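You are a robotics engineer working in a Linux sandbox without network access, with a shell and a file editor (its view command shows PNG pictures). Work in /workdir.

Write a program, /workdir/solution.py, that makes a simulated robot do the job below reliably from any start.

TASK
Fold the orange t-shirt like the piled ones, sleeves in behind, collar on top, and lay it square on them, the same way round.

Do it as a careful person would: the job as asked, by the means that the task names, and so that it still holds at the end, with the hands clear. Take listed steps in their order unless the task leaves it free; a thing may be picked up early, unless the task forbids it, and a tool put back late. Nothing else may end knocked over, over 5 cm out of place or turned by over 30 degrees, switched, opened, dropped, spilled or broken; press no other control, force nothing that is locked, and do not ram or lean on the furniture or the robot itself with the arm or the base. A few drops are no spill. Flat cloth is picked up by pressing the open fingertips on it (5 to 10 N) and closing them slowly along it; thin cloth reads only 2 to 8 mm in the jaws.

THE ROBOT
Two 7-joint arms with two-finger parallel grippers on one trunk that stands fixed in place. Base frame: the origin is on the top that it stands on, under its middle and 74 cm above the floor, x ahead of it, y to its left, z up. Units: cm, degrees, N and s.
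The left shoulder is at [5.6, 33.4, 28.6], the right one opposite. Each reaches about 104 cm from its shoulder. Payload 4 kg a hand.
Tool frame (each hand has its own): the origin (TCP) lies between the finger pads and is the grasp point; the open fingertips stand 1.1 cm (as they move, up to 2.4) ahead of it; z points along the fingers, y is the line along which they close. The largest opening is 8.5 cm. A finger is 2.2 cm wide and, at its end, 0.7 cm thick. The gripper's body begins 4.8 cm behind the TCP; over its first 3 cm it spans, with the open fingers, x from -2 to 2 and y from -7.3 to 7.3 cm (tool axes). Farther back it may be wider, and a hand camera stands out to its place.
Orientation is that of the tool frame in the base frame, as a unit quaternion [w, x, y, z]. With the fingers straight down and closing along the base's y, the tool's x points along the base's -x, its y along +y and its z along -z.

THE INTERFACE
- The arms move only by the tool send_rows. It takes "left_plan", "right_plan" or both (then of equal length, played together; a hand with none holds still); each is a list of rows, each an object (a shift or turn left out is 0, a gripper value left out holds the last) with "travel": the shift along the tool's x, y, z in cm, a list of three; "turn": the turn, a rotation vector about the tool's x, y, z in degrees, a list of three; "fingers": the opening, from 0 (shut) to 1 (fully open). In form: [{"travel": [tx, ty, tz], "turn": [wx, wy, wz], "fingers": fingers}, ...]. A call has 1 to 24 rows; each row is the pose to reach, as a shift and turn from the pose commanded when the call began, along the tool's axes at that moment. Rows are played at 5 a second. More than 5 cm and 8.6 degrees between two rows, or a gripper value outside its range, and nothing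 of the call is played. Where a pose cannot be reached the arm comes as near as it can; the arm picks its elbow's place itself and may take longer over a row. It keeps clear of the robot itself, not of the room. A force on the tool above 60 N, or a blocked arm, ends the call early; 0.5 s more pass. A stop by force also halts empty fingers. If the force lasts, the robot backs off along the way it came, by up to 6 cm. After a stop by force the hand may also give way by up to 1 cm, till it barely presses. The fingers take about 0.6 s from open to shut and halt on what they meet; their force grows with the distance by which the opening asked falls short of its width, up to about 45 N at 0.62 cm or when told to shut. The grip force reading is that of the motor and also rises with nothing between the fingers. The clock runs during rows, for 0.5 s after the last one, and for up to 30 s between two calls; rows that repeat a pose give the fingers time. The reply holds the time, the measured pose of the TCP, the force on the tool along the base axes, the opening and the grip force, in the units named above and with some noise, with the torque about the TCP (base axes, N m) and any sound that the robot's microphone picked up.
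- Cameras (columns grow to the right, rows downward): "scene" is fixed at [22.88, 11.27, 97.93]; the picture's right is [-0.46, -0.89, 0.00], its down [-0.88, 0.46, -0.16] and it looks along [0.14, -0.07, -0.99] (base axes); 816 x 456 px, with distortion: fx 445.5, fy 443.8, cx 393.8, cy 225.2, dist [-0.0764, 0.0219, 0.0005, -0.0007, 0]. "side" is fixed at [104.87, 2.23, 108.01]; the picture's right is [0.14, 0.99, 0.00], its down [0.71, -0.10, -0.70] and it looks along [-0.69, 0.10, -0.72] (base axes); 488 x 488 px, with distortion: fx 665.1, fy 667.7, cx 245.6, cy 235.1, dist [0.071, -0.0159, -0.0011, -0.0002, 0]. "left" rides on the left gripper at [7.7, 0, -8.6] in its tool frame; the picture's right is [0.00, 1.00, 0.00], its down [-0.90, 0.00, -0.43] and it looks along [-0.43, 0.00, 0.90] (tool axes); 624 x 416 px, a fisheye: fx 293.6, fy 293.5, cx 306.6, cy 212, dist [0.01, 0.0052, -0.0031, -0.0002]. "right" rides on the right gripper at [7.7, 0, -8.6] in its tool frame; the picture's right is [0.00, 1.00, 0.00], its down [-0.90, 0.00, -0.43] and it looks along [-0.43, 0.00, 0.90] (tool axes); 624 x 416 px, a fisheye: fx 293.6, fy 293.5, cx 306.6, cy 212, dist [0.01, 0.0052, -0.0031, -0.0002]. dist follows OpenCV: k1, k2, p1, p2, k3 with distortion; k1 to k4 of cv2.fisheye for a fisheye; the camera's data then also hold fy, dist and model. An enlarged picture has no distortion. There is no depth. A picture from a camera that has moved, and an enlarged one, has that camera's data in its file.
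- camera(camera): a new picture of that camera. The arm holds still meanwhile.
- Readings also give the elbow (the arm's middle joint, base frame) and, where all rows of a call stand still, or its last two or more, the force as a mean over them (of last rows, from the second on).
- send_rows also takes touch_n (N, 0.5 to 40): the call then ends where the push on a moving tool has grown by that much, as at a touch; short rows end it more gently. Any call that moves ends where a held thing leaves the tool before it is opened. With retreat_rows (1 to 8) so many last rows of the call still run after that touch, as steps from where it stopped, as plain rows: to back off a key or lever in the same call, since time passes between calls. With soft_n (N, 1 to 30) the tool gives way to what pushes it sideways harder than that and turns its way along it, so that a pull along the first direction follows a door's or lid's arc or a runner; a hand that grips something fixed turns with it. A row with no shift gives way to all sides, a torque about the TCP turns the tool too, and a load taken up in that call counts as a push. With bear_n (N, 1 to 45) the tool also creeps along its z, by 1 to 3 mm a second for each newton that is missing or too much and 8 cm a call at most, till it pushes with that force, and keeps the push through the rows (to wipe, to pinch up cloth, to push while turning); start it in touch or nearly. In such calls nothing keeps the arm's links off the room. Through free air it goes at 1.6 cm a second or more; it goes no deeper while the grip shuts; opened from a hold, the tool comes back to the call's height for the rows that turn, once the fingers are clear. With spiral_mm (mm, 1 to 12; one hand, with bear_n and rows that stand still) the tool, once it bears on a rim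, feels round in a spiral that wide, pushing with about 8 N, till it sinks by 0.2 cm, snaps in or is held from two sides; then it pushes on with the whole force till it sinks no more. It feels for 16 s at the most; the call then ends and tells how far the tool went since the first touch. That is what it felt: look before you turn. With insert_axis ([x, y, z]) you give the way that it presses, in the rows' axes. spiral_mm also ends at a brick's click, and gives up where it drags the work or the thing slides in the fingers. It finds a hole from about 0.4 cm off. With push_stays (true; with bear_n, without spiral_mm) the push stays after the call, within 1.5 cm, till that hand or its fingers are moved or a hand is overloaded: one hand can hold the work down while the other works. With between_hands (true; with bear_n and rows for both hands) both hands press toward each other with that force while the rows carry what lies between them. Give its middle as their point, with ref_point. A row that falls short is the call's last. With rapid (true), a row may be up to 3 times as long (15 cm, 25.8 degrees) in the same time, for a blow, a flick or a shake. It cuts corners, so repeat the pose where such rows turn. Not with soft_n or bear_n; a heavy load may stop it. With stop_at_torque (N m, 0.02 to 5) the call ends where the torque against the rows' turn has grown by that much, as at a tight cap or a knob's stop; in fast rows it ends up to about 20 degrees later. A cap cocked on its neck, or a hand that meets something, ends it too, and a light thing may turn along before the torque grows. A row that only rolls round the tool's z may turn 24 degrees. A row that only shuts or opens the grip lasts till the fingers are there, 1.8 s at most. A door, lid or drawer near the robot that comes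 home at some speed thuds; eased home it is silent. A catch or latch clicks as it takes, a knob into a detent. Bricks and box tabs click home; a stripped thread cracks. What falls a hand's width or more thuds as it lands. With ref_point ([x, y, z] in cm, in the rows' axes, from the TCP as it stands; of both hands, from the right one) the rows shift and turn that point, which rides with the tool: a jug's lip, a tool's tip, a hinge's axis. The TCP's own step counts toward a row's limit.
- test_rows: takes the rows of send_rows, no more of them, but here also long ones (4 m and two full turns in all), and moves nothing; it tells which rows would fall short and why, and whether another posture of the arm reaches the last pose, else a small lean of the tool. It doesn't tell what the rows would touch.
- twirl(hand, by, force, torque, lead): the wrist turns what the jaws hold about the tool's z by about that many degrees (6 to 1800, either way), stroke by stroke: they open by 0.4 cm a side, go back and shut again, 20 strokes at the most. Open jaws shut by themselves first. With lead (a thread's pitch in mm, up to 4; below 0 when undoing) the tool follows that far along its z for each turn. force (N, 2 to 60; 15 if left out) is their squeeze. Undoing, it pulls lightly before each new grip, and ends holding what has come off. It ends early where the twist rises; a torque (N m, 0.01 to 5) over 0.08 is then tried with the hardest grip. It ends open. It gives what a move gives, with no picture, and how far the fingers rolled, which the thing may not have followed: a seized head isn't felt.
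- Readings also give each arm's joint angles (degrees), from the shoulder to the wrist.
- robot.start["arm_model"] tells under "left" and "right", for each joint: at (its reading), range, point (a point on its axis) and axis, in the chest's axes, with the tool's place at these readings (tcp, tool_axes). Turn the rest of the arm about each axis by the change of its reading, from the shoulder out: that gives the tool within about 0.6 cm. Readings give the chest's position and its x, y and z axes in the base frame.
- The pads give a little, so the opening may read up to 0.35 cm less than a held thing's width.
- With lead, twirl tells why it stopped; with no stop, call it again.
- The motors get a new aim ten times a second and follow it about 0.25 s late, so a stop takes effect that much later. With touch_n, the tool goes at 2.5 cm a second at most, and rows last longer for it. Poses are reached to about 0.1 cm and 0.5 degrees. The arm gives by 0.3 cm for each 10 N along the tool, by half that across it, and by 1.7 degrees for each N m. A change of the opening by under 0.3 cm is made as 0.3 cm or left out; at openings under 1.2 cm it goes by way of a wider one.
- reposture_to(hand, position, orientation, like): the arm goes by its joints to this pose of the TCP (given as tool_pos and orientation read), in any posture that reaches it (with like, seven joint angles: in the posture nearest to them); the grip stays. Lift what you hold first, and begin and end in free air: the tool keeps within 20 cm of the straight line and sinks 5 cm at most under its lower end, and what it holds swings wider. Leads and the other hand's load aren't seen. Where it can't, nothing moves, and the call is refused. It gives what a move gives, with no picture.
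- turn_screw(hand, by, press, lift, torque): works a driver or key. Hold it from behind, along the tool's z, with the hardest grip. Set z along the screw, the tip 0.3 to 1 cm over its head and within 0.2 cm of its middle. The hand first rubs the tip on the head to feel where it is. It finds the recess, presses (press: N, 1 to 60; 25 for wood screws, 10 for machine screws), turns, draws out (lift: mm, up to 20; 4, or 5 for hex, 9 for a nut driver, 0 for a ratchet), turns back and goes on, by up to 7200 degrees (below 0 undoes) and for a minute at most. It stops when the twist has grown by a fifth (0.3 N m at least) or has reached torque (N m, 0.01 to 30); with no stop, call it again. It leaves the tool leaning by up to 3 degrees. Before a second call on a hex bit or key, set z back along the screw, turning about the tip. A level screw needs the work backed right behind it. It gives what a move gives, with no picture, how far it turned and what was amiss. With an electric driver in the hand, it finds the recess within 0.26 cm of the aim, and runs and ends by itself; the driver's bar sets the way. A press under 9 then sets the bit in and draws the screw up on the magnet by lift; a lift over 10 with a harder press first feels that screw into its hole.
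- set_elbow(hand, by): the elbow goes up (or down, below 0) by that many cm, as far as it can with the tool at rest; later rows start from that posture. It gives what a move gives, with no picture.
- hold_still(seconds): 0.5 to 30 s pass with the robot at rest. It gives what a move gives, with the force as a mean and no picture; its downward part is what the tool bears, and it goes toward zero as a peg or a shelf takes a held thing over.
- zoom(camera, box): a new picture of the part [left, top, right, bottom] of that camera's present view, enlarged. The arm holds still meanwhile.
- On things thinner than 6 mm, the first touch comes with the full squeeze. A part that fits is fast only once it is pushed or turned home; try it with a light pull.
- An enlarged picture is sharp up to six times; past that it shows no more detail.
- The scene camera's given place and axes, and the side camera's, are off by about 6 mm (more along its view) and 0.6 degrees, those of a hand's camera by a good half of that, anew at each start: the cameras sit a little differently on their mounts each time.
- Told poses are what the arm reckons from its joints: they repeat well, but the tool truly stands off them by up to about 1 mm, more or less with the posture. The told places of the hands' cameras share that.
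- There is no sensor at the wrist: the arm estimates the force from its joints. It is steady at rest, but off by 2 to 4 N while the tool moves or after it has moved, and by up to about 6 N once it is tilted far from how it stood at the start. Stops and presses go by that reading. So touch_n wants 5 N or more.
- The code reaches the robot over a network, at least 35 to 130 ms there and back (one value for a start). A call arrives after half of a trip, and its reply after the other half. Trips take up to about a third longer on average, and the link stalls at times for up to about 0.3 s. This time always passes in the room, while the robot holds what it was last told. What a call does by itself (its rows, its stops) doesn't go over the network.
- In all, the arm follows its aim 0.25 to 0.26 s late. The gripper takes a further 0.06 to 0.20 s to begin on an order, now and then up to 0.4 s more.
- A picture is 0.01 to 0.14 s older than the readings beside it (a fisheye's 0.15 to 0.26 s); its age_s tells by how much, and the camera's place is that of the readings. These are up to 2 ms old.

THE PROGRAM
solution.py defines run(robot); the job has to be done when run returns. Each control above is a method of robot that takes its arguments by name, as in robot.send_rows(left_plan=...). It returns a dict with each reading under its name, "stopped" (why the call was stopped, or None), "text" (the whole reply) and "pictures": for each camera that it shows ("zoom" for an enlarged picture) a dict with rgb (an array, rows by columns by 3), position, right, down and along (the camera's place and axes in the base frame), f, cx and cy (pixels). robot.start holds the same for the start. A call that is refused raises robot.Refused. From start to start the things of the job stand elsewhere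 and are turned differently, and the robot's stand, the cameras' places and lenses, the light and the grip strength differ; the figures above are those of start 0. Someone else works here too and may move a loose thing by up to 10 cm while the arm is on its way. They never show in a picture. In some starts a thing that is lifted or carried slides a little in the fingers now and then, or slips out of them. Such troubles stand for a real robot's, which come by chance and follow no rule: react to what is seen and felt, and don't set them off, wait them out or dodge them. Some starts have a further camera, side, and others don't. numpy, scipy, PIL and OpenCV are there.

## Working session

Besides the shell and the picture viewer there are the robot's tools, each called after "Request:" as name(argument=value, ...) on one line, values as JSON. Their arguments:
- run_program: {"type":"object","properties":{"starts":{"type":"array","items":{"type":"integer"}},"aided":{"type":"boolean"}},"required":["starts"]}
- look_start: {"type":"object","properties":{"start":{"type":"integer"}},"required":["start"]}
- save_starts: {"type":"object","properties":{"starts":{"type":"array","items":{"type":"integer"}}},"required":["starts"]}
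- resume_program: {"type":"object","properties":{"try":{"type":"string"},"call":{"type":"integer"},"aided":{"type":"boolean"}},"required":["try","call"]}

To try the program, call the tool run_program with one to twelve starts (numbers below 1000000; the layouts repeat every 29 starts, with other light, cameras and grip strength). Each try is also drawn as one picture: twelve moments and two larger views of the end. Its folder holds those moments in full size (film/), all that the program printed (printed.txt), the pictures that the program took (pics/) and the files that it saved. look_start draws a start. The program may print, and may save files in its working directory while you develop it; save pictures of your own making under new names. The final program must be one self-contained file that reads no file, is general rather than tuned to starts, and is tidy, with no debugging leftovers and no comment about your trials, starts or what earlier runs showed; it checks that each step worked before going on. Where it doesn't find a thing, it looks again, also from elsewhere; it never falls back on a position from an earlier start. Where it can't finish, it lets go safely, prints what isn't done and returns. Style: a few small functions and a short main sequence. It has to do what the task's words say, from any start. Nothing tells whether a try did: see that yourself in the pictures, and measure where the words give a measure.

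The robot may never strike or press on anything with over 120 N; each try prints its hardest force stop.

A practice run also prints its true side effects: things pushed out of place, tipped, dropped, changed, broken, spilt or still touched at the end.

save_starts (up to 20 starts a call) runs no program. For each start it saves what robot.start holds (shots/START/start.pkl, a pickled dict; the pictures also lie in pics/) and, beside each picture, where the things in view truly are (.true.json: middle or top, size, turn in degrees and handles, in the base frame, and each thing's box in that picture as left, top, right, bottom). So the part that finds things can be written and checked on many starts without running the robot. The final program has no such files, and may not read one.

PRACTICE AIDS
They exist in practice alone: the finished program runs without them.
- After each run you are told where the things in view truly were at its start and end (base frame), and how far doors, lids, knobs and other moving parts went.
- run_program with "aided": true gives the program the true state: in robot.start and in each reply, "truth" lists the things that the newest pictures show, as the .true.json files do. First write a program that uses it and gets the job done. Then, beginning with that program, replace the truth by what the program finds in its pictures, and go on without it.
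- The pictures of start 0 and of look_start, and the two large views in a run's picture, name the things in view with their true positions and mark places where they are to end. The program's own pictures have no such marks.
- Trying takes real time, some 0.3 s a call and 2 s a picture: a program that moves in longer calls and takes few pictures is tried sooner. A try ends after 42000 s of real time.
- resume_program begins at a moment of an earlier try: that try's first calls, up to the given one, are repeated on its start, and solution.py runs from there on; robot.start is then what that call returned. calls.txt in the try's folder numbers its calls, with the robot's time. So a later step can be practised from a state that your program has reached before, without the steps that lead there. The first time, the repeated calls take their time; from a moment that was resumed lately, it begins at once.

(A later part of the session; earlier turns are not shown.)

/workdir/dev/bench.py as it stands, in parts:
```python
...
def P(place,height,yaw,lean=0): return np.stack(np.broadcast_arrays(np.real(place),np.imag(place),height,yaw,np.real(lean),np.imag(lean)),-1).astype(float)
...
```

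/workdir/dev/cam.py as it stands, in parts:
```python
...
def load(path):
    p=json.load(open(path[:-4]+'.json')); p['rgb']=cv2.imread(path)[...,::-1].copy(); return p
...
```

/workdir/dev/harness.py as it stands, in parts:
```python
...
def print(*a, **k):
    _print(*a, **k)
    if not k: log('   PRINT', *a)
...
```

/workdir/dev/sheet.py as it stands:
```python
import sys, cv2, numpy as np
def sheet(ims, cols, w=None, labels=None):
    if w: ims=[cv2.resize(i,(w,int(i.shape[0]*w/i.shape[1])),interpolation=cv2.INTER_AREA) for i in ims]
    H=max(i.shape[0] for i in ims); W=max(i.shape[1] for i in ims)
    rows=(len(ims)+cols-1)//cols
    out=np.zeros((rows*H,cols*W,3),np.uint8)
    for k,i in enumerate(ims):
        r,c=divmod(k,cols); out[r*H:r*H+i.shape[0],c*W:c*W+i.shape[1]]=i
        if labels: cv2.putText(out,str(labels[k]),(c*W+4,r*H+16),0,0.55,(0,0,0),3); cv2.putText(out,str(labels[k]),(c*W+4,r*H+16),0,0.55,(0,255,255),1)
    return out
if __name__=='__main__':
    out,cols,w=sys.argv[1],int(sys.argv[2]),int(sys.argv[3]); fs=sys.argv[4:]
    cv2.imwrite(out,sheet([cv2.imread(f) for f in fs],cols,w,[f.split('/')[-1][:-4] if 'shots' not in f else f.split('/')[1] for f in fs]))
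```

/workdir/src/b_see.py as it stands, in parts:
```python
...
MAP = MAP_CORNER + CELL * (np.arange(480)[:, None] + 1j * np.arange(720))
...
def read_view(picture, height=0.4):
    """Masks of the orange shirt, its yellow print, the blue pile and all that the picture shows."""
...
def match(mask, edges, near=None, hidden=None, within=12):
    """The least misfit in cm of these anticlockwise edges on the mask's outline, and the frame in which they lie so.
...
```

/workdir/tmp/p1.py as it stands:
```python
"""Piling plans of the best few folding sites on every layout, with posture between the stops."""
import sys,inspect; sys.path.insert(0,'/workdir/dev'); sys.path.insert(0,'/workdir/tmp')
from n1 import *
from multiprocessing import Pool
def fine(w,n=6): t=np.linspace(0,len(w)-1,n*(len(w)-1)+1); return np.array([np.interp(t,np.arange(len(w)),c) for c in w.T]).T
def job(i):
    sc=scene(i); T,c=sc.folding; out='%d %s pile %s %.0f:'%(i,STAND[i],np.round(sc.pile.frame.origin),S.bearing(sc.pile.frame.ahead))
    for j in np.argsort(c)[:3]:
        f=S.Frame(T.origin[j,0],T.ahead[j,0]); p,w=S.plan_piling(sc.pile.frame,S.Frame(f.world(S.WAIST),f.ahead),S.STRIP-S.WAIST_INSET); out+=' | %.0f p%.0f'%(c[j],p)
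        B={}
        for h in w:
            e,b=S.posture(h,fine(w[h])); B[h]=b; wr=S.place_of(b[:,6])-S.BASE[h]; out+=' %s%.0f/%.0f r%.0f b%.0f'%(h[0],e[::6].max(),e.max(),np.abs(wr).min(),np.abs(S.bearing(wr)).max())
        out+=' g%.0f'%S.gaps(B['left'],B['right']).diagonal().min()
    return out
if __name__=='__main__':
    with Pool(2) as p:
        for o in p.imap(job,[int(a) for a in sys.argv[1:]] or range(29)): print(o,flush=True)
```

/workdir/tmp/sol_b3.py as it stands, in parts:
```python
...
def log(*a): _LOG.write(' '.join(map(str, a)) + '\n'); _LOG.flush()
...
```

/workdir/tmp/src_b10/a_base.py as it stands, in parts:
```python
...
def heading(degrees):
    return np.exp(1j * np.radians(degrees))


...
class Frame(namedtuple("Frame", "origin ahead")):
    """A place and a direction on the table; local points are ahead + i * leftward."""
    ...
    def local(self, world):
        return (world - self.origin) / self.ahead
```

```bash
cd /workdir && cat tmp/n1.py; time python3 tmp/p1.py
```

```text
import sys,pickle,json; sys.path.insert(0,'/workdir/dev')
import mock,numpy as np,cv2
from mock import STAND
from sheet import sheet
from multiprocessing import Pool
S=mock.load(); T=pickle.load(open('/workdir/tmp/tables.pkl','rb'))
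def scene(i):
    tr=json.load(open(f'/workdir/shots/{i}/pics/000_scene.true.json'))['things']; b=[t for t in tr if 'blue' in t['name']][0]
    S.find_table=lambda p:T[STAND[i]]; sc=S.Scene([]); sc.place_pile(S.Box(S.Frame(complex(*b['centre'][:2]),S.heading(b['yaw']+90)),21.7,17.8)); sc.heap=complex(*tr[0]['centre'][:2]); return sc
def px(z): return np.rint(S.xy(np.asarray(z)-S.MAP_CORNER)[...,::-1]*4).astype(np.int32)
OUT=np.array([5.35j,-4.2+14j,-12.7+24.3j,-18.6+20.3j,-17.4+15.3j,-41.5+15.3j]); OUT=np.r_[OUT,np.conj(OUT[::-1]),-1.7]
def base(sc):
    im=np.where((sc.edge>0)[...,None],np.uint8([170,200,220]),np.uint8([120,120,120])); im[sc.clear<0]=(170,100,50); im=im.copy()
    p=sc.pile.frame; cv2.line(im,px(p.origin),px(p.world(10)),(255,255,255),2); cv2.circle(im,px(sc.heap),40,(0,100,255),1); return im
def fin(im): return im[:400,80:700][::-1,::-1].copy()
def job(i):
    sc=scene(i); im=base(sc); F,c=sc.folding
    for k,col in zip(np.argsort(c)[:3],((0,0,255),(0,160,0),(255,0,255))):
        f=S.Frame(F.origin[k,0],F.ahead[k,0]); cv2.polylines(im,[px(f.world(OUT))],True,col,2)
    return fin(im),'%d %s'%(i,np.sort(c)[:3].round())
if __name__=='__main__':
    ids=[int(a) for a in sys.argv[1:]]
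    with Pool(2) as p: R=p.map(job,ids)
    cv2.imwrite('/workdir/tmp/a.png',sheet([r[0] for r in R],4,440,[r[1] for r in R]))
0 A pile (44+28j) 118: | 19 p8 l0/0 r42 b50 r2/3 r36 b96 g5 | 23 p9 l0/0 r44 b54 r3/3 r35 b95 g4 | 26 p15 l5/5 r44 b44 r3/3 r33 b93 g4
1 A pile (50+30j) 155: | 7 p4 l0/0 r43 b46 r0/0 r43 b91 g5 | 9 p4 l0/0 r42 b46 r0/0 r39 b94 g5 | 12 p4 l0/0 r41 b45 r1/1 r35 b97 g5
2 B pile (25+12j) -166: | 18 p15 l1/6 r19 b88 r0/0 r30 b56 g3 | 21 p19 l0/5 r21 b89 r0/0 r25 b40 g2 | 23 p10 l1/1 r21 b57 r1/1 r24 b40 g6
3 A pile (48+40j) 149: | 6 p4 l0/0 r44 b42 r0/0 r41 b91 g5 | 7 p4 l0/0 r42 b39 r0/0 r44 b91 g5 | 9 p4 l0/0 r40 b46 r0/0 r39 b94 g4
4 B pile (29+9j) 167: | 16 p13 l0/0 r26 b76 r0/0 r33 b33 g3 | 24 p21 l0/0 r25 b77 r1/1 r29 b37 g2 | 25 p11 l0/0 r28 b57 r1/1 r25 b34 g6
5 B pile (34+26j) -172: | 10 p8 l0/5 r21 b75 r0/0 r48 b50 g4 | 11 p9 l0/1 r24 b69 r0/0 r40 b50 g3 | 12 p10 l1/10 r19 b79 r0/0 r43 b50 g4
6 B pile (32+20j) -161: | 16 p14 l0/1 r24 b72 r0/0 r37 b40 g3 | 18 p8 l0/3 r22 b74 r0/0 r34 b51 g4 | 18 p10 l0/0 r26 b55 r3/3 r25 b44 g6
7 A pile (53+24j) 123: | 15 p9 l1/1 r48 b48 r0/0 r40 b91 g5 | 16 p10 l1/1 r44 b48 r1/1 r39 b95 g5 | 20 p11 l1/1 r41 b44 r3/3 r25 b99 g5
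8 A pile (47+35j) 124: | 9 p6 l0/0 r46 b46 r0/0 r43 b91 g5 | 11 p6 l0/0 r42 b46 r0/0 r39 b94 g5 | 14 p5 l0/0 r42 b41 r0/0 r44 b94 g5
9 C pile (25-10j) 22: | 15 p9 l2/2 r29 b78 r0/0 r32 b31 g4 | 15 p11 l4/4 r27 b78 r0/0 r32 b34 g4 | 18 p14 l4/4 r28 b35 r0/0 r29 b54 g6
10 A pile (45+41j) 122: | 14 p11 l2/2 r46 b42 r1/1 r41 b91 g4 | 14 p11 l3/3 r43 b41 r0/0 r41 b91 g4 | 16 p11 l3/3 r43 b48 r0/0 r40 b91 g4
11 A pile (50+37j) 109: | 12 p8 l0/0 r41 b45 r1/1 r41 b91 g4 | 13 p10 l0/0 r43 b47 r1/1 r38 b91 g4 | 18 p10 l0/0 r38 b43 r1/1 r40 b93 g4
12 C pile (26-16j) 15: | 11 p7 l1/1 r35 b78 r0/0 r30 b34 g4 | 11 p9 l2/2 r28 b78 r0/0 r30 b32 g4 | 11 p10 l3/3 r30 b78 r0/0 r30 b34 g4
13 A pile (40+37j) 150: | 7 p4 l0/0 r38 b46 r0/0 r41 b91 g5 | 9 p4 l0/0 r37 b43 r0/0 r39 b94 g5 | 11 p5 l0/0 r41 b46 r1/1 r36 b91 g4
14 A pile (53+26j) 148: | 10 p4 l0/0 r45 b46 r0/0 r39 b94 g5 | 10 p5 l0/0 r46 b48 r0/0 r40 b91 g5 | 13 p5 l0/0 r44 b45 r1/1 r35 b97 g5
15 B pile (30+12j) 149: | 23 p15 l2/2 r28 b40 r2/2 r28 b79 g4 | 27 p14 l2/2 r30 b35 r1/1 r27 b79 g4 | 35 p31 l2/2 r30 b43 r0/0 r29 b77 g1
16 A pile (43+30j) 106: | 25 p12 l0/0 r46 b50 r1/1 r38 b91 g4 | 26 p14 l0/0 r44 b53 r1/1 r35 b95 g2 | 31 p17 l0/0 r39 b46 r4/4 r32 b95 g2
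17 A pile (42+26j) 131: | 20 p8 l0/0 r42 b50 r3/3 r33 b95 g4 | 25 p7 l0/0 r44 b51 r1/1 r34 b88 g4 | 27 p14 l1/1 r43 b43 r3/3 r33 b88 g4
18 B pile (30+19j) 178: | 13 p11 l0/4 r21 b74 r1/1 r41 b45 g4 | 14 p12 l0/4 r21 b79 r1/1 r40 b45 g3 | 15 p11 l0/1 r25 b70 r0/0 r37 b42 g4
19 A pile (39+34j) 140: | 11 p5 l0/0 r38 b48 r0/0 r40 b92 g4 | 12 p6 l0/0 r40 b44 r0/0 r38 b91 g4 | 17 p8 l0/0 r41 b44 r3/3 r33 b93 g4
20 B pile (31+23j) 177: | 15 p13 l0/2 r24 b72 r1/1 r40 b46 g4 | 15 p13 l0/1 r25 b68 r1/1 r40 b46 g3 | 16 p15 l2/2 r29 b49 r0/0 r27 b77 g4
21 B pile (25+6j) 180: | 22 p17 l1/6 r20 b92 r0/0 r25 b41 g2 | 22 p19 l0/1 r24 b74 r0/0 r25 b41 g2 | 23 p14 l0/4 r19 b91 r0/0 r30 b41 g4
22 B pile (23+13j) -147: | 24 p16 l2/6 r19 b80 r0/0 r26 b42 g4 | 24 p21 l8/8 r26 b101 r0/0 r27 b47 g4 | 26 p23 l2/5 r19 b83 r0/0 r27 b49 g2
23 B pile (23+12j) 151: | 32 p17 l2/2 r23 b43 r3/3 r26 b87 g4 | 34 p19 l2/2 r25 b38 r4/4 r25 b79 g4 | 38 p18 l2/2 r25 b41 r3/3 r26 b79 g4
24 A pile (48+42j) 109: | 21 p14 l2/2 r36 b48 r1/1 r27 b88 g4 | 22 p21 l0/0 r41 b45 r3/3 r41 b91 g2 | 23 p20 l0/0 r39 b43 r3/3 r44 b91 g2
25 B pile (30+23j) 180: | 14 p12 l0/2 r24 b72 r0/0 r41 b46 g4 | 14 p12 l0/4 r21 b75 r1/1 r43 b49 g4 | 16 p14 l0/6 r20 b86 r1/1 r44 b49 g4
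26 B pile (24+6j) 154: | 47 p18 l2/2 r21 b41 r3/3 r26 b75 g4 | 50 p41 l0/0 r28 b72 r12/12 r23 b40 g1 | 51 p18 l2/2 r21 b43 r3/3 r27 b75 g4
27 B pile (23+13j) -159: | 22 p19 l5/5 r21 b83 r0/0 r29 b49 g3 | 23 p15 l0/6 r20 b93 r0/0 r27 b40 g4 | 23 p21 l1/5 r20 b82 r0/0 r27 b40 g2
28 A pile (46+28j) 118: | 16 p8 l0/0 r43 b50 r2/2 r36 b96 g5 | 22 p9 l0/0 r45 b54 r3/3 r35 b95 g4 | 25 p15 l0/0 r44 b49 r3/3 r33 b93 g2
real	1m16.363s
user	2m26.826s
sys	0m0.590s
```

```bash
cd /workdir && cat dev/ideal.py; cat dev/brief.py; python3 dev/brief.py 023_start537 | head -80
```

```text
"""Plans the usual sequence on every layout with ideal cloth shapes, and draws it."""
import sys,pickle,json,time; sys.path.insert(0,'/workdir/dev'); sys.path.insert(0,'/workdir/tmp')
import mock,cam,numpy as np,cv2
from n1 import S,scene,px,base,OUT,STAND
from sheet import sheet
from multiprocessing import Pool
F=S.Frame; H=S.heading
def ring(f): return S.outline(S.read_view(cam.load('/workdir/runs/'+f)).shirt)[::3]
def mask(r): m=np.zeros(S.MAP.shape,np.uint8); cv2.fillPoly(m,[px(r)],1); return m>0
HEAP=F(31.3+1.7j,S.unit(35.2+10.8j-31.3-1.7j)).local(ring('017_start0/pics/011_left.png'))
TRAIL=F(32.5-47.5j,H(-100)).local(ring('017_start15/pics/029_right.png'))
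O=F(17.5+7.5j,H(160)); OPEN=O.local(ring('017_start16/pics/050_left.png')); SK=O.local(6+14.5j),H(151-160)
def job(i):
    sc=scene(i); tr=json.load(open(f'/workdir/shots/{i}/pics/000_scene.true.json'))['things'][0]; W=[]; notes=[]; ims=[]; st={}
    def pinch(rig,s,ways,shirt,*a,**k):
        im=base(sc); im[shirt]=(150,180,255); W.append(ways)
        for h,w in ways.items():
            if w[0,2]<9:
                col=(0,0,255) if h=='left' else (0,140,0); cv2.polylines(im,[px(S.place_of(w))],False,col,2); cv2.circle(im,px(S.place_of(w[0])),6,col,-1); cv2.circle(im,px(S.place_of(w[min(4,len(w)-1)])),8,col,2)
        ims.append(im); notes.append('%.0f/%.0f g%.0f e%.0f'%(st['c'],max(S.posture(h,w)[0].max() for h,w in ways.items()),S.gaps(*(S.posture(h,w)[1] for h,w in ways.items())).diagonal().min(),min(S.lookup(sc.edge,S.place_of(w[0])) for w in ways.values() if w[0,2]<9)))
    S.pinch=pinch; S.hang=S.carry=S.let_go=lambda *a,**k:None; S.stretch=lambda r,s,w:w; ch=S.cheapest
    def ch2(r):
        r=ch(r)
        if sys._getframe(1).f_code.co_name not in ('best_pair',): st['c']=r[0]; st['r']=r
        return r
    S.cheapest=ch2
    def show(r): cv2.polylines(ims[-1],[px(r)],True,(0,0,0),1); return mask(r)
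    c=sc.heap; m=mask(F(c,S.unit(complex(*tr['own_corners'][3][:2])-c)).world(HEAP)); t=time.process_time()
    trail=S.draw_out(None,sc,m,S.broad_corner(sc,m),50); m=show(trail.world(TRAIL))
    S.look_for_shirt=lambda *a:S.View(m,m,m,m,m); place,held=S.open_out(type('R',(),{'squeeze':lambda s:0})(),sc,trail); site=st['r'][1]
    same=site.local(held[0]).imag>0; f=(lambda z:z) if same else np.conj; m=show(site.world(f(OPEN))); sk=F(site.world(f(SK[0])),site.ahead*f(SK[1])); notes[-1]+=' same' if same else ' mirror'
    for n,turn in enumerate((False,True)):
        sk=S.spread(None,sc,m,sk,S.BY_HEM,turn); m=show(sk.world(OUT)); notes[-1]+=' f%.0f/%.0f l%.0f'%(S.folding_cost(sc,sk),sc.folding[1].min(),S.lying_cost(sc,F(np.array([[sk.origin]]),np.array([[sk.ahead]])))[0])
    S.cheapest=ch; notes[0]='%d %s cpu%.0f'%(i,notes[0],time.process_time()-t)
    return [im[40:360,100:600][::-1,::-1].copy() for im in ims],notes
if __name__=='__main__':
    ids=[int(a) for a in sys.argv[1:]]
    with Pool(2,maxtasksperchild=1) as p: R=p.map(job,ids,1)
    cv2.imwrite('/workdir/tmp/a.png',sheet([a for r in R for a in r[0]],8,240,[a for r in R for a in r[1]]))
"""One line per operation of a run."""
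import sys,re
for run in sys.argv[1:]:
    print('==',run); out=[]; ms=[]
    for l in open(f'/workdir/runs/{run}/log.txt'):
        l=l.rstrip(); m=re.match(r'(\d+) t(\S+) w\d+ (\S+)',l)
        if m:
            H=re.findall(r'\| (l|r) \[([^]]*)\] F\[[^]]*\] w(\S+) ff(\d+)',l); f=lambda p:','.join('%.0f'%float(a) for a in p.split(',')[:3])
            if 'press_and' in m[3] and 'TOUCH' not in l: out.append('\n%s t%.0f [%s] %s %s'%(m[1],float(m[2]),' '.join(ms),m[3].split('/')[0],' '.join('%s(%s)%s'%(h,f(p),w) for h,p,w,_ in H))); ms=[]
            elif 'stretch' in m[3] and len(H)==2: out.append('taut%.0f'%abs(complex(*map(float,H[0][1].split(',')[:2]))-complex(*map(float,H[1][1].split(',')[:2]))))
            elif 'let_go' in m[3]: out.append('->'+' '.join('%s(%s)'%(h,f(p).rsplit(',',1)[0]) for h,p,w,_ in H))
            if '!!' in l and 'TOUCH' not in l and "None ['stops so far" not in l and "None ['hardest" not in l: out.append('\n    %s %s !!%s\n'%(m[1],m[3],l.split('!!')[1][:170]))
        elif l.startswith('   match'): ms.append(l.split()[2])
        elif l.startswith('   ready'): ms.append('R'+l.split()[1][0]+l.split()[4][0])
        elif l.startswith(('   PRINT','   flaws','   box','Trace','  File')): out.append('<'+l.strip().replace('PRINT ','').replace("'",'')+'>')
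    print(' '.join(out))
== 023_start537

11 t34 [1.73 1.72 1.23 1.27 1.19 1.96] draw_out r(22,-3,2)3.0 
13 t38 [] draw_out r(22,-3,0)0.4 ->r(30,-50) 
27 t64 [] open_out l(24,-11,2)2.95 r(29,-49,2)3.0 
30 t69 [] open_out l(24,-11,0)0.43 r(29,-49,0)0.48 taut43 ->l(15,-8) r(7,-51) 
46 t97 [0.51 0.50 0.48 1.19 1.19 1.33] spread l(41,-27,2)3.0 r(31,-52,2)3.04 
49 t102 [] spread l(40,-26,0)0.43 r(30,-51,1)0.43 ->l(51,-36) r(28,-49) 
66 t138 [0.57 0.56 0.30 0.55 RTT 0.51 0.11] tuck l(14,-12,2)3.0 r(28,-43,2)3.0 
69 t144 [] tuck l(14,-12,0)0.43 r(28,-43,1)0.4 ->l(12,-12) r(27,-44) 
82 t164 [0.54 0.11] tuck l(26,-4,2)3.0 r(44,-36,2)2.95 
85 t169 [] tuck l(26,-4,0)0.36 r(44,-36,0)0.32 ->l(27,-4) r(45,-36) <box (26.9,-23.5) 117.4 42.2 x 19.1> 
101 t194 [0.43 0.13] pile_up l(33,-22,3)6.04 r(23,-27,2)6.04 
104 t200 [] pile_up l(33,-22,1)0.55 r(23,-27,1)1.36 ->l(40,12) r(34,2) <flaws {edges: 0.6, size: 0.58, sticks: 0.84, smooth: 1.35, square: 0.62, front: 0.24, collar: 0.28, pile: 0.0}> <Folding again: it is not smooth> <box (29.9,10.8) 150.6 21.7 x 20.4> 
121 t230 [0.15] spread l(26,20,7)2.95 r(21,10,6)3.04 
124 t235 [] spread l(27,20,5)0.12 r(21,10,5)0.29 
126 t238 [] spread l(26,19,6)4.51 
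128 t241 [] spread l(27,18,5)0.4 ->l(9,-12) r(9,-23) 
141 t274 [0.95 0.94 0.40 1.08 1.12 1.07] draw_out l(10,-24,2)3.0 
143 t277 [] draw_out l(10,-24,0)0.4 ->l(33,-45) 
158 t309 [] open_out l(12,-12,2)2.95 r(32,-45,2)3.0 
161 t314 [] open_out l(12,-13,0)0.36 r(32,-45,0)0.43 taut43 ->l(14,-10) r(7,-52) 
177 t348 [1.90 1.32 0.51 0.94 1.09 1.72] spread l(31,-37,2)3.04 r(8,-50,2)3.0 
180 t353 [] spread l(30,-37,1)0.36 r(8,-50,1)0.48 ->l(19,1) r(46,1) 
193 t380 [1.29 1.23 1.01 1.08 1.25 1.57] draw_out r(45,-1,2)3.08 
195 t384 [] draw_out r(45,-1,0)0.43 ->r(42,-45) 
209 t410 [] open_out l(24,-11,2)3.04 r(41,-44,2)3.0 
212 t415 [] open_out l(24,-12,1)0.36 r(41,-44,0)0.43 taut41 ->l(14,-13) r(7,-53) 
228 t446 [1.65 1.21 0.52 0.71 0.97 1.45] spread l(27,-48,3)2.95 r(6,-50,2)3.04 
231 t451 [] spread l(26,-47,1)0.32 r(6,-50,1)0.29 <wall>
```

```bash
cd /workdir && cat tmp/h3.py tmp/h7.py; python3 - <<'E'
import sys,pickle; sys.path.insert(0,'/workdir/dev')
import numpy as np
from cam import load
for o in pickle.load(open('/workdir/tmp/piled.pkl','rb')):
    p=load(o['f']); c=complex(*o['est'][:2]); a=np.exp(1j*np.radians(o['est'][2])); q=(complex(*p['position'][:2])-c)/a
    print(o['run'],np.round(q,1),round(p['position'][2],1))
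E
```

```text
"""the strip before the waist pinch, with the pinch places and widths"""
import sys; sys.path.insert(0,'/workdir/dev')
from fin import *
import ast
out=[]
for d in sorted(glob.glob('/workdir/runs/0[12][0-9]_start*')):
    run=os.path.basename(d)
    if run<'016' or not os.path.exists(d+'/log.txt'): continue
    F=[f for f in sorted(glob.glob(d+'/pics/*.png')) if not os.path.basename(f).startswith('000') and re.search('left|right',os.path.basename(f))]; k=0; pin={}
    for l in open(d+'/log.txt'):
        m=re.match(r'\d+ t\S+ w\d+ (\S+) (left|right)( TRUTH|$)',l)
        if m:
            if k<len(F) and 'look_for_shirt' in m[1]: pic=F[k]
            k+=1
        m=re.match(r'   box \((\S+),(\S+)\) (\S+) (\S+) x (\S+)',l)
        if m: box=[float(a) for a in m.groups()]
        parts=re.findall(r'\| ([lr]) (\S+) F(\S+) w(\S+) ff(\d+)',l)
        if 'pile_up/pinch/press_and_close' in l: pin.update({h:ast.literal_eval(p) for h,p,*_ in parts})
        elif 'pile_up/hang/carry' in l and pin: out.append((min(float(p[3]) for p in parts),run,pic,box,pin,{p[0]:p[3] for p in parts})); pin={}
out.sort(key=lambda o:o[0]); ims=[];labs=[]
for w,run,pic,box,pin,W in out[:12]+out[-6:]:
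    o=complex(*box[:2]); a=heading(box[2]); S=12; im=rect(load(pic),o,a,0.6,S,24)
    g=im[...,2].astype(np.float32); im=np.clip((im.astype(np.float32))*np.clip((g/cv2.GaussianBlur(g,(0,0),25))**1.5,0.4,1.6)[...,None],0,255).astype(np.uint8)
    for h in pin:
        z=(complex(*pin[h][:2])-o)/a; c=(int(S*(24-z.imag)),int(S*(24-z.real))); cv2.circle(im,c,4,(0,0,0),-1); cv2.putText(im,h+W[h],(c[0]-25,c[1]+45),0,.6,(255,255,255),2)
    ims.append(im[:,S*11:S*37].copy()); labs.append(run.replace('start',''))
cv2.imwrite('/workdir/tmp/a.png',sheet(ims,6,None,labs))
"""flat shirt, strip, hanging and piled, per piling"""
import sys; sys.path.insert(0,'/workdir/dev')
from fin import *
import ast
def enh(im):
    g=im[...,2].astype(np.float32); return np.clip((im.astype(np.float32))*np.clip((g/cv2.GaussianBlur(g,(0,0),25))**1.2,0.4,1.6)[...,None],0,255).astype(np.uint8)
ims=[];labs=[]
for run in sys.argv[1:]:
    d='/workdir/runs/'+run; F=[f for f in sorted(glob.glob(d+'/pics/*.png')) if not os.path.basename(f).startswith('000')]; P={c:[f for f in F if c in os.path.basename(f)] for c in ('left','right','scene','side')}; K=dict.fromkeys(P,0); looks=[]; hang={}
    o,a=pile_of(run)
    for l in open(d+'/log.txt'):
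        m=re.match(r'\d+ t\S+ w\d+ (\S+) (left|right|scene|side)( TRUTH|$)',l)
        if m:
            f=P[m[2]][K[m[2]]]; K[m[2]]+=1
            if 'look_for_shirt' in m[1]: pic=f
            if m[1].endswith('pile_up/hang'): hang[m[2]]=f
        m=re.match(r'   match n11 (\S+) at \((\S+),(\S+)\) (\S+)',l)
        if m: b=heading(float(m[4])); looks.append((pic,complex(float(m[2]),float(m[3]))-21*b,b))
        if l.startswith('   flaws'):
            for f,c,b in looks[-3:]: ims.append(cv2.resize(enh(rect(load(f),c,b,.6,7,27)),(320,320))); labs.append(run[-3:]+' '+os.path.basename(f)[:3])
            for c in ('side','scene'): ims.append(crop(load(hang[c]),[o.real+14*a.real,o.imag+14*a.imag,17],22,320) if c in hang else np.zeros((320,320,3),np.uint8)); labs.append(c)
            ims.append(boxes(rect(load(pic),o,a,5.5,10,16),10,16)); labs.append(''); break
cv2.imwrite('/workdir/tmp/a.png',sheet(ims,6,None,labs))
021_start437 (-6.1+10.3j) 57.1
021_start437 (-5.9+10.5j) 57.1
021_start439 (-6.3+3.4j) 57.8
021_start439 (-6.4+3.6j) 57.7
021_start440 (-10.8+4.2j) 57.2
021_start440 (-10.6+3.9j) 57.2
021_start445 (-0.1-0.4j) 58.3
021_start445 (-0.1-0.3j) 58.2
021_start455 (-14.2+3.9j) 56.9
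021_start462 (-3.4+14.2j) 57.0
022_start493 (-0.1-0.3j) 58.3
022_start494 (-0.2-0.1j) 58.3
022_start496 (-0.2-0.2j) 58.3
022_start499 (-8+8.2j) 57.3
022_start500 (-0.1-0.3j) 58.2
022_start502 (9.4+5.3j) 57.4
022_start508 (-8.9+1.8j) 57.6
022_start511 (-11.7+5.5j) 57.1
022_start518 (-13.9+5j) 57.1
023_start526 (-6.6+3.6j) 57.6
023_start528 (-8.6+8.3j) 57.2
023_start534 (13.2+6.5j) 57.1
023_start537 (-8.3+1.6j) 57.6
023_start538 (-0.9-2.3j) 58.1
023_start542 (-13.8+5.5j) 56.9
023_start543 (-4.1+5.5j) 57.8
023_start543 (-4.5+6.2j) 57.6
023_start545 (-13+5.2j) 56.9
023_start547 (-13.9+4.8j) 56.8
023_start548 (-6.6+4.2j) 57.6
023_start550 (-0.1-0.2j) 58.3
```

```bash
cd /workdir && cat > tmp/i1.py <<'E'
"""strip width profile and the piled outline's half widths"""
import sys,pickle,glob,os,re,ast; sys.path.insert(0,'/workdir/dev')
import mock,numpy as np
from cam import load
S=mock.load(); O=pickle.load(open('/workdir/tmp/piled.pkl','rb')); R=[]
for run in sorted({o['run'] for o in O}):
    d='/workdir/runs/'+run; F=[f for f in sorted(glob.glob(d+'/pics/*.png')) if not os.path.basename(f).startswith('000') and re.search('left|right',os.path.basename(f))]; k=0; os_=[o for o in O if o['run']==run]; n=0
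    for l in open(d+'/log.txt'):
        m=re.match(r'\d+ t\S+ w\d+ (\S+) (left|right)( TRUTH|$)',l)
        if m:
            if k<len(F) and 'look_for_shirt' in m[1]: pic=F[k]
            k+=1
        m=re.match(r'   box \((\S+),(\S+)\) (\S+) (\S+) x (\S+)',l)
        if m: box=[float(a) for a in m.groups()]; bp=pic
        if l.startswith('   flaws') and n<len(os_):
            o=os_[n]; n+=1
            f=S.Frame(complex(*box[:2]),S.heading(box[2])); sh=S.read_view(load(bp),0.9).shirt; L=f.local(S.MAP[sh])-box[3]/2
            prof=[(L.imag[abs(L.real-x)<1].max(),L.imag[abs(L.real-x)<1].min()) for x in (-6,-14,-22.8,-31,-38)]
            v=S.read_view(load(o['f']),6); pf=S.Frame(complex(*o['est'][:2]),S.heading(o['est'][2])); P=pf.local(S.MAP[v.shirt])
            pp=[(P.imag[abs(P.real-x)<1.5].max(),P.imag[abs(P.real-x)<1.5].min()) for x in (7,4,0,-4,-8)]
            R.append([a-b for a,b in prof+pp]+[np.ptp(P.real),np.ptp(P.imag),P.real.max(),P.real.min()])
            print('%-13s'%run,' '.join('%4.1f'%(a-b) for a,b in prof),'len %.1f'%box[3],'| piled',' '.join('%4.1f/%4.1f'%(a,-b) for a,b in pp),'size %.1f x %.1f'%(np.ptp(P.real),np.ptp(P.imag)))
R=np.array(R); print(R.mean(0).round(1)); print(R.std(0).round(1))
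E
python3 tmp/i1.py
```

```text
021_start437  18.3 17.8 17.8 18.4 19.8 len 43.2 | piled 11.1/ 8.0 11.0/ 8.4 10.7/ 8.2 10.2/ 7.7  9.7/ 7.7 size 22.9 x 19.5
021_start437  18.5 18.5 18.8 19.1 19.4 len 43.4 | piled 10.6/ 8.5 10.8/ 8.6 10.5/ 8.5 10.2/ 8.2  9.8/ 8.4 size 23.4 x 19.4
021_start439  15.3 15.5 17.0 17.8 19.0 len 42.4 | piled  9.4/ 8.2  9.8/ 8.1  9.7/ 7.9  9.6/ 7.9  9.4/ 7.9 size 23.4 x 18.1
021_start439  14.6 15.4 16.5 17.3 18.1 len 42.6 | piled  9.7/ 8.3  9.5/ 8.6  9.2/ 8.7  8.7/ 8.5  8.7/ 8.2 size 23.0 x 18.4
021_start440  18.3 18.0 18.3 19.0 19.3 len 42.8 | piled  9.5/ 9.8  9.7/ 9.8  9.8/ 9.2  9.7/ 8.8  9.6/ 8.8 size 23.0 x 19.6
021_start440  18.4 18.3 18.6 18.9 19.1 len 42.2 | piled 10.2/ 8.7 10.9/ 9.2 10.8/ 9.2 10.0/ 8.9  9.6/ 8.6 size 22.8 x 20.1
021_start445  17.3 17.5 18.2 18.6 21.0 len 42.4 | piled 10.5/ 9.1 10.8/ 9.0 11.1/ 9.1  9.7/ 9.2  9.1/ 9.2 size 24.5 x 20.3
021_start445  19.8 19.5 19.4 19.6 19.7 len 43.1 | piled  9.7/ 9.9  9.9/10.0 10.0/ 9.9  9.4/ 9.9  9.5/ 9.7 size 23.9 x 20.0
021_start455  18.7 18.1 18.6 19.2 19.8 len 43.0 | piled 10.0/10.6 10.1/10.6  9.5/10.4  8.7/10.2  8.8/ 9.8 size 23.8 x 20.8
021_start462  19.0 18.5 18.6 18.6 19.1 len 43.5 | piled  9.6/10.4  9.6/10.5  9.2/10.2  9.0/ 9.9  8.8/ 9.9 size 23.8 x 20.0
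022_start493  18.4 18.6 18.0 19.1 19.3 len 41.9 | piled  8.4/ 9.0  8.4/ 9.6  8.3/ 9.1  8.3/ 9.2  8.3/ 9.3 size 23.6 x 18.0
022_start494  16.8 17.4 18.1 18.7 19.3 len 42.8 | piled  9.1/ 9.3  9.0/ 9.5  8.8/ 9.4  8.3/ 9.4  8.1/ 9.2 size 22.6 x 18.6
022_start496  16.2 16.3 17.0 17.9 18.4 len 42.5 | piled  8.5/ 9.7  8.4/ 9.3  8.1/ 9.1  8.1/ 8.8  7.8/ 8.5 size 23.7 x 18.2
022_start499  16.3 16.3 17.5 18.3 18.8 len 43.4 | piled 11.2/ 8.7 11.2/ 8.9 10.5/ 8.4  9.5/ 8.4  8.8/ 8.3 size 22.4 x 20.2
022_start500  17.4 17.6 18.5 18.9 19.6 len 42.8 | piled  8.6/ 9.3  8.9/ 9.4  9.3/ 9.8  9.3/ 9.2  8.9/ 9.0 size 23.3 x 19.2
022_start502  18.5 18.1 18.6 19.0 18.9 len 44.0 | piled 10.1/ 9.4 10.0/ 9.5  9.8/ 9.3  9.4/ 9.4  8.8/ 9.4 size 24.1 x 19.6
022_start508  16.9 16.4 17.2 18.1 18.9 len 42.0 | piled 10.8/ 9.6 10.7/ 9.8 10.3/ 9.7  9.8/ 9.9  9.0/ 8.6 size 23.0 x 20.7
022_start511  17.2 17.2 18.2 19.2 20.2 len 43.2 | piled  8.8/ 9.7  9.1/ 9.6  8.8/ 9.2  9.0/ 9.3  8.6/ 9.4 size 23.5 x 18.8
022_start518  16.8 17.1 17.8 19.3 20.0 len 43.0 | piled 10.4/ 8.7 10.4/ 8.6  9.9/ 8.1  9.4/ 8.1  9.1/ 8.1 size 23.2 x 19.0
023_start526  16.4 16.2 16.8 18.5 19.6 len 42.7 | piled 10.3/ 9.1 10.2/ 9.4  9.8/ 9.5  9.1/ 8.7  8.6/ 8.5 size 23.4 x 19.9
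023_start528  16.2 16.5 17.0 17.6 19.1 len 43.3 | piled  8.9/ 9.0  9.1/ 9.0  9.2/ 9.2  9.0/ 9.2  8.5/ 8.9 size 22.9 x 18.5
023_start534  17.4 17.2 18.1 19.3 20.1 len 41.8 | piled  8.9/10.2  8.9/ 9.9  8.6/ 9.7  8.6/ 9.6  9.1/ 8.9 size 25.7 x 19.4
023_start537  17.4 17.0 17.7 18.5 19.2 len 42.2 | piled 10.7/ 9.4 10.8/ 9.3 10.8/ 9.1  9.7/ 8.5  9.4/ 8.3 size 21.7 x 20.1
023_start538  17.0 17.7 18.7 20.2 20.2 len 41.2 | piled 10.4/ 9.2 10.3/10.6 10.2/10.9  9.8/10.0  9.6/ 9.4 size 23.5 x 21.3
023_start542  17.8 17.8 18.3 19.0 19.8 len 42.6 | piled  9.8/ 9.5  9.8/ 9.8  9.2/ 9.5  9.0/ 9.5  9.0/ 9.2 size 23.8 x 19.5
023_start543  17.9 17.8 18.7 19.2 19.8 len 43.0 | piled 10.7/ 9.9 11.2/ 9.6 10.9/ 9.1 10.4/ 8.6 10.2/ 8.3 size 22.8 x 21.0
023_start543  18.7 16.9 16.6 15.8 18.6 len 40.0 | piled  9.6/10.2  9.8/10.2  9.3/ 9.2  8.8/ 8.2  8.6/ 7.4 size 22.5 x 20.0
023_start545  17.3 17.8 18.0 18.8 18.3 len 41.9 | piled 11.3/ 9.3 11.1/ 9.6 10.3/ 9.2  9.5/ 9.0  9.0/ 9.0 size 22.2 x 20.9
023_start547  16.0 16.0 16.2 17.2 18.2 len 42.8 | piled  8.5/ 9.3  8.4/ 9.4  8.1/ 8.9  7.7/ 8.5  7.8/ 8.4 size 22.2 x 17.8
023_start548  18.0 17.8 18.8 19.8 20.8 len 43.9 | piled 10.1/10.7 10.1/11.2  9.8/11.1  9.8/10.4  9.4/ 9.8 size 23.1 x 21.3
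023_start550  17.1 16.9 17.1 18.5 18.8 len 43.4 | piled  9.3/ 9.5 10.9/ 9.7 10.6/ 9.6 10.1/ 9.8  9.1/ 9.2 size 23.6 x 20.8
[ 17.4  17.3  17.9  18.6  19.4  19.2  19.5  19.   18.3  17.8  23.3  19.6
  11.6 -11.7]
[1.1 0.9 0.8 0.8 0.7 0.9 1.  1.  0.9 0.8 0.7 1.  0.7 0.6]
```

```bash
cd /workdir && cat tmp/h4.py tmp/h5.py; cat > tmp/i2.py <<'E'
"""all first-attempt pinches on the flat shirt: width against lean"""
import sys,glob,os,re,ast,numpy as np
R=[]
for d in sorted(glob.glob('/workdir/runs/0[12][0-9]_start*')):
    run=os.path.basename(d)
    if run<'017' or not os.path.exists(d+'/log.txt'): continue
    prev=None; frame=None; touch={}
    for l in open(d+'/log.txt'):
        m=re.match(r'   match n11 (\S+) at \((\S+),(\S+)\) (\S+)',l)
        if m: frame=complex(float(m[2]),float(m[3])),np.exp(1j*np.radians(float(m[4])))
        m=re.match(r'(\d+) t(\S+) w\d+ (\S+)',l)
        if not m: continue
        parts=re.findall(r'\| ([lr]) (\S+) F(\S+) w(\S+) ff(\d+)',l)
        if 'press_and_close' in m[3]:
            for h,p,F,w,ff in parts:
                p=ast.literal_eval(p); w=float(w)
                if 'TOUCH' in l: touch[h]=(w,ast.literal_eval(F)[2],p[2])
                elif w<2.4 and h in touch:
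                    op=m[3].split('/')[0]; end=''
                    if op=='tuck': end='hem' if ((complex(*p[:2])-frame[0])/frame[1]).real<-20 else 'collar'
                    R.append((run,op+end,round(touch[h][0],1),np.hypot(*p[4:]),w,touch[h][1],ast.literal_eval(F)[2],touch[h][2],p[2])); del touch[h]
for op in ('tuckhem','tuckcollar','spread'):
    print(op)
    for lo,hi in ((0,3),(3,8),(8,14),(14,25),(25,50)):
        for name,sel in (('old',lambda r:r[0]<'023'),('firm',lambda r:r[0]>'023')):
            a=[r for r in R if r[1]==op and lo<=r[3]<hi and r[2]<3.3 and sel(r)]
            if a: print('  lean %2d-%2d %-4s n%3d thin %2d  median w %.2f'%(lo,hi,name,len(a),sum(r[4]<0.28 for r in a),np.median([r[4] for r in a])))
print([ (r[0],r[1],r[2],r[4]) for r in R if r[2]>3.3 and r[1].startswith(('tuck','spread'))])
for r in R:
    if r[1]=='tuckhem' and r[0]>'022': print(r[0],'lean %2.0f w %.2f F %s -> %s z %.1f -> %.1f'%r[3:])
E
python3 tmp/i2.py
```

```text
"""waist widths by the order of tucking"""
import sys; sys.path.insert(0,'/workdir/dev')
from fin import *
import ast
for d in sorted(glob.glob('/workdir/runs/0[12][0-9]_start*')):
    run=os.path.basename(d)
    if run<sys.argv[1] or not os.path.exists(d+'/log.txt'): continue
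    T=[]; pin={}; top=None
    for l in open(d+'/log.txt'):
        parts=re.findall(r'\| ([lr]) (\S+) F(\S+) w(\S+) ff(\d+)',l)
        m=re.search(r'look_for_shirt\S* \w+ TRUTH.* top (\S+)',l)
        if m and T and len(T[-1])==2: T[-1].append(m[1])
        if 'tuck/pinch/press_and_close' in l and len(parts)==2 and float(parts[0][3])<2: T.append([np.mean([complex(*ast.literal_eval(p[1])[:2]) for p in parts]),[(p[3],round(np.hypot(*ast.literal_eval(p[1])[4:]))) for p in parts]])
        if 'pile_up/pinch/press_and_close' in l: pin.update({h:complex(*ast.literal_eval(p)[:2]) for h,p,*_ in parts})
        elif 'pile_up/hang/carry' in l and pin:
            W={p[0]:p[3] for p in parts}; s=run.ljust(13)+' n%d'%len(T)
            for t in T[-2:]:
                h=min(pin,key=lambda h:abs(pin[h]-t[0])); s+=' | %s %s %s top %s %s'%(h,W[h].ljust(4),'THIN' if float(W[h])<.5 else '    ',t[2:],t[1])
            print(s); pin={}; T=[]
"""tuck pinches: place, force and width"""
import glob,os,re,ast,numpy as np,sys
R=[]
for d in sorted(glob.glob('runs/0[12][0-9]_start*')):
    if os.path.basename(d)<sys.argv[1] or not os.path.exists(d+'/log.txt'): continue
    H={'l':[],'r':[]}
    for l in open(d+'/log.txt'):
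        m=re.match(r'   match n11 (\S+) at \((\S+),(\S+)\) (\S+)',l)
        if m: o,a=complex(float(m[2]),float(m[3])),np.exp(1j*np.radians(float(m[4])))
        parts=re.findall(r'\| ([lr]) (\S+) F(\S+) w(\S+) ff(\d+)',l)
        if 'tuck/pinch/press_and_close' in l:
            for h,p,F,w,ff in parts: H[h].append((ast.literal_eval(p),ast.literal_eval(F),float(w),int(ff)))
        elif 'tuck/carry' in l and H['l']:
            for h,p,F,w,ff in parts:
                t,c=H[h][-2:]; z=(complex(*c[0][:2])-o)/a
                R.append((z.real>-20,float(w),'%-13s %s at %5.1f %4.1f lean %3.0f | touch z %.1f Fz %2d w %.2f | shut z %.1f Fz %2d w %.2f ff %2d | held %s ff %s | n%d'%(os.path.basename(d),h,z.real,z.imag,np.hypot(*c[0][4:]),t[0][2],t[1][2],t[2],c[0][2],c[1][2],c[2],c[3],w,ff,len(H[h])),c[1][2],c[2]))
            H={'l':[],'r':[]}
for e in (0,1):
    Q=sorted(r for r in R if r[0]==e); print('collar' if e else 'hem',len(Q),np.histogram([q[1] for q in Q],[0,.2,.24,.28,.32,.36,.4,.45,1])[0])
    for q in Q[:22]+Q[-3:]: print(q[2])
    for f in range(-1,9):
        w=[q[1] for q in Q if q[3]==f]
        if w: print('  Fz',f,len(w),np.round(np.mean(w),2),np.mean(np.array(w)<.275).round(2))
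tuckhem
  lean  0- 3 old  n 30 thin  8  median w 0.33
  lean  0- 3 firm n 25 thin  5  median w 0.32
  lean  3- 8 old  n  8 thin  1  median w 0.33
  lean  8-14 old  n 21 thin  1  median w 0.36
  lean  8-14 firm n  2 thin  1  median w 0.29
  lean 14-25 old  n  9 thin  2  median w 0.32
  lean 14-25 firm n  6 thin  0  median w 0.41
tuckcollar
  lean  0- 3 old  n 11 thin  1  median w 0.39
  lean  0- 3 firm n  6 thin  0  median w 0.40
  lean  3- 8 old  n  5 thin  0  median w 0.40
  lean  3- 8 firm n  3 thin  0  median w 0.43
  lean  8-14 old  n 18 thin  1  median w 0.36
  lean  8-14 firm n  9 thin  3  median w 0.36
  lean 14-25 old  n 19 thin  2  median w 0.36
  lean 14-25 firm n  8 thin  0  median w 0.36
  lean 25-50 old  n 15 thin  1  median w 0.36
  lean 25-50 firm n  7 thin  0  median w 0.39
spread
  lean  0- 3 old  n 73 thin 14  median w 0.35
  lean  0- 3 firm n 22 thin  3  median w 0.40
  lean  3- 8 old  n 25 thin  8  median w 0.33
  lean  3- 8 firm n  9 thin  3  median w 0.32
  lean  8-14 old  n 21 thin  3  median w 0.35
  lean  8-14 firm n 15 thin  2  median w 0.36
  lean 14-25 old  n 52 thin 20  median w 0.31
  lean 14-25 firm n 20 thin  2  median w 0.34
  lean 25-50 old  n 35 thin 12  median w 0.32
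  lean 25-50 firm n 18 thin  3  median w 0.36
[('018_start15', 'tuckcollar', 4.0, 0.0), ('018_start15', 'tuckhem', 4.0, 0.49), ('018_start15', 'tuckcollar', 5.0, 0.0), ('018_start15', 'tuckhem', 5.0, 0.53), ('019_start414', 'spread', 3.7, 0.52), ('019_start414', 'spread', 4.0, 0.44), ('021_start437', 'spread', 4.4, 0.24), ('021_start440', 'spread', 4.5, 0.68), ('021_start445', 'spread', 4.5, 0.29), ('021_start455', 'spread', 4.5, 0.0), ('021_start455', 'spread', 6.0, 0.59), ('022_start514', 'spread', 4.5, 0.55), ('023_start534', 'spread', 4.5, 0.32), ('023_start537', 'spread', 4.5, 0.4), ('023_start545', 'tuckhem', 4.5, 0.6), ('023_start545', 'spread', 4.5, 0.44)]
022_start493 lean 18 w 0.23 F 3 -> 4 z 0.5 -> 0.5
022_start493 lean 13 w 0.51 F 3 -> 4 z 0.4 -> 0.5
022_start494 lean 13 w 0.33 F 3 -> 3 z 0.4 -> 0.4
022_start494 lean 11 w 0.33 F 4 -> 5 z 0.4 -> 0.4
022_start496 lean 10 w 0.27 F 2 -> 3 z 0.4 -> 0.4
022_start496 lean  4 w 0.34 F 2 -> 3 z 0.3 -> 0.3
022_start499 lean  0 w 0.40 F 2 -> 2 z 0.3 -> 0.3
022_start499 lean  0 w 0.29 F 1 -> 2 z 0.2 -> 0.3
022_start500 lean 15 w 0.36 F 4 -> 5 z 0.5 -> 0.5
022_start500 lean 10 w 0.39 F 1 -> 4 z 0.3 -> 0.4
022_start502 lean 14 w 0.28 F 3 -> 4 z 0.4 -> 0.5
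022_start502 lean 15 w 0.32 F 5 -> 4 z 0.4 -> 0.5
022_start508 lean 13 w 0.33 F 3 -> 6 z 0.7 -> 0.6
022_start508 lean  0 w 0.30 F 3 -> 4 z 0.4 -> 0.4
022_start511 lean  0 w 0.44 F 2 -> 3 z 0.3 -> 0.3
022_start511 lean  4 w 0.41 F 3 -> 4 z 0.2 -> 0.3
022_start518 lean  0 w 0.55 F 3 -> 2 z 0.4 -> 0.5
022_start518 lean  7 w 0.32 F 3 -> 4 z 0.4 -> 0.5
023_start522 lean 18 w 0.40 F 0 -> 4 z 0.5 -> 0.5
023_start522 lean  1 w 0.36 F 2 -> 2 z 0.2 -> 0.3
023_start526 lean  0 w 0.32 F 3 -> 5 z 0.2 -> 0.3
023_start526 lean  0 w 0.25 F 3 -> 4 z 0.3 -> 0.3
023_start528 lean  0 w 0.40 F 2 -> 4 z 0.2 -> 0.3
023_start528 lean  3 w 0.24 F 3 -> 4 z 0.3 -> 0.3
023_start534 lean  0 w 0.32 F 3 -> 5 z 0.3 -> 0.3
023_start534 lean  0 w 0.24 F 4 -> 5 z 0.2 -> 0.3
023_start534 lean  1 w 0.36 F 2 -> 6 z 0.2 -> 0.3
023_start534 lean  0 w 0.32 F 5 -> 6 z 0.3 -> 0.3
023_start537 lean 14 w 0.40 F 4 -> 6 z 0.6 -> 0.6
023_start537 lean  2 w 0.32 F 4 -> 5 z 0.3 -> 0.3
023_start538 lean 19 w 0.32 F 3 -> 6 z 0.8 -> 0.7
023_start538 lean  0 w 0.28 F 2 -> 4 z 0.3 -> 0.3
023_start538 lean 18 w 0.48 F 2 -> 8 z 0.6 -> 0.6
023_start542 lean  0 w 0.41 F 3 -> 5 z 0.3 -> 0.3
023_start542 lean 10 w 0.35 F 4 -> 6 z 0.4 -> 0.4
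023_start543 lean  0 w 0.41 F 2 -> 3 z 0.3 -> 0.3
023_start543 lean  1 w 0.36 F 1 -> 3 z 0.3 -> 0.4
023_start543 lean  1 w 0.29 F 2 -> 3 z 0.6 -> 0.6
023_start543 lean  0 w 0.29 F 1 -> 4 z 0.4 -> 0.4
023_start545 lean  3 w 0.08 F 3 -> 6 z 0.4 -> 0.4
023_start545 lean  3 w 0.60 F 2 -> 10 z 0.2 -> 0.4
023_start545 lean  0 w 0.23 F 2 -> 5 z 0.2 -> 0.3
023_start547 lean  0 w 0.32 F 2 -> 4 z 0.3 -> 0.3
023_start547 lean  9 w 0.23 F 3 -> 4 z 0.4 -> 0.4
023_start548 lean  0 w 0.43 F 0 -> 4 z 0.3 -> 0.3
023_start548 lean  0 w 0.36 F 1 -> 4 z 0.2 -> 0.3
023_start548 lean  0 w 0.36 F 1 -> 5 z 0.2 -> 0.3
023_start548 lean  0 w 0.32 F 0 -> 4 z 0.3 -> 0.3
023_start548 lean  0 w 0.36 F 3 -> 4 z 0.4 -> 0.5
023_start548 lean  0 w 0.40 F 2 -> 5 z 0.4 -> 0.5
023_start550 lean 20 w 0.41 F 4 -> 8 z 0.6 -> 0.6
023_start550 lean 14 w 0.41 F 4 -> 8 z 0.4 -> 0.4
```

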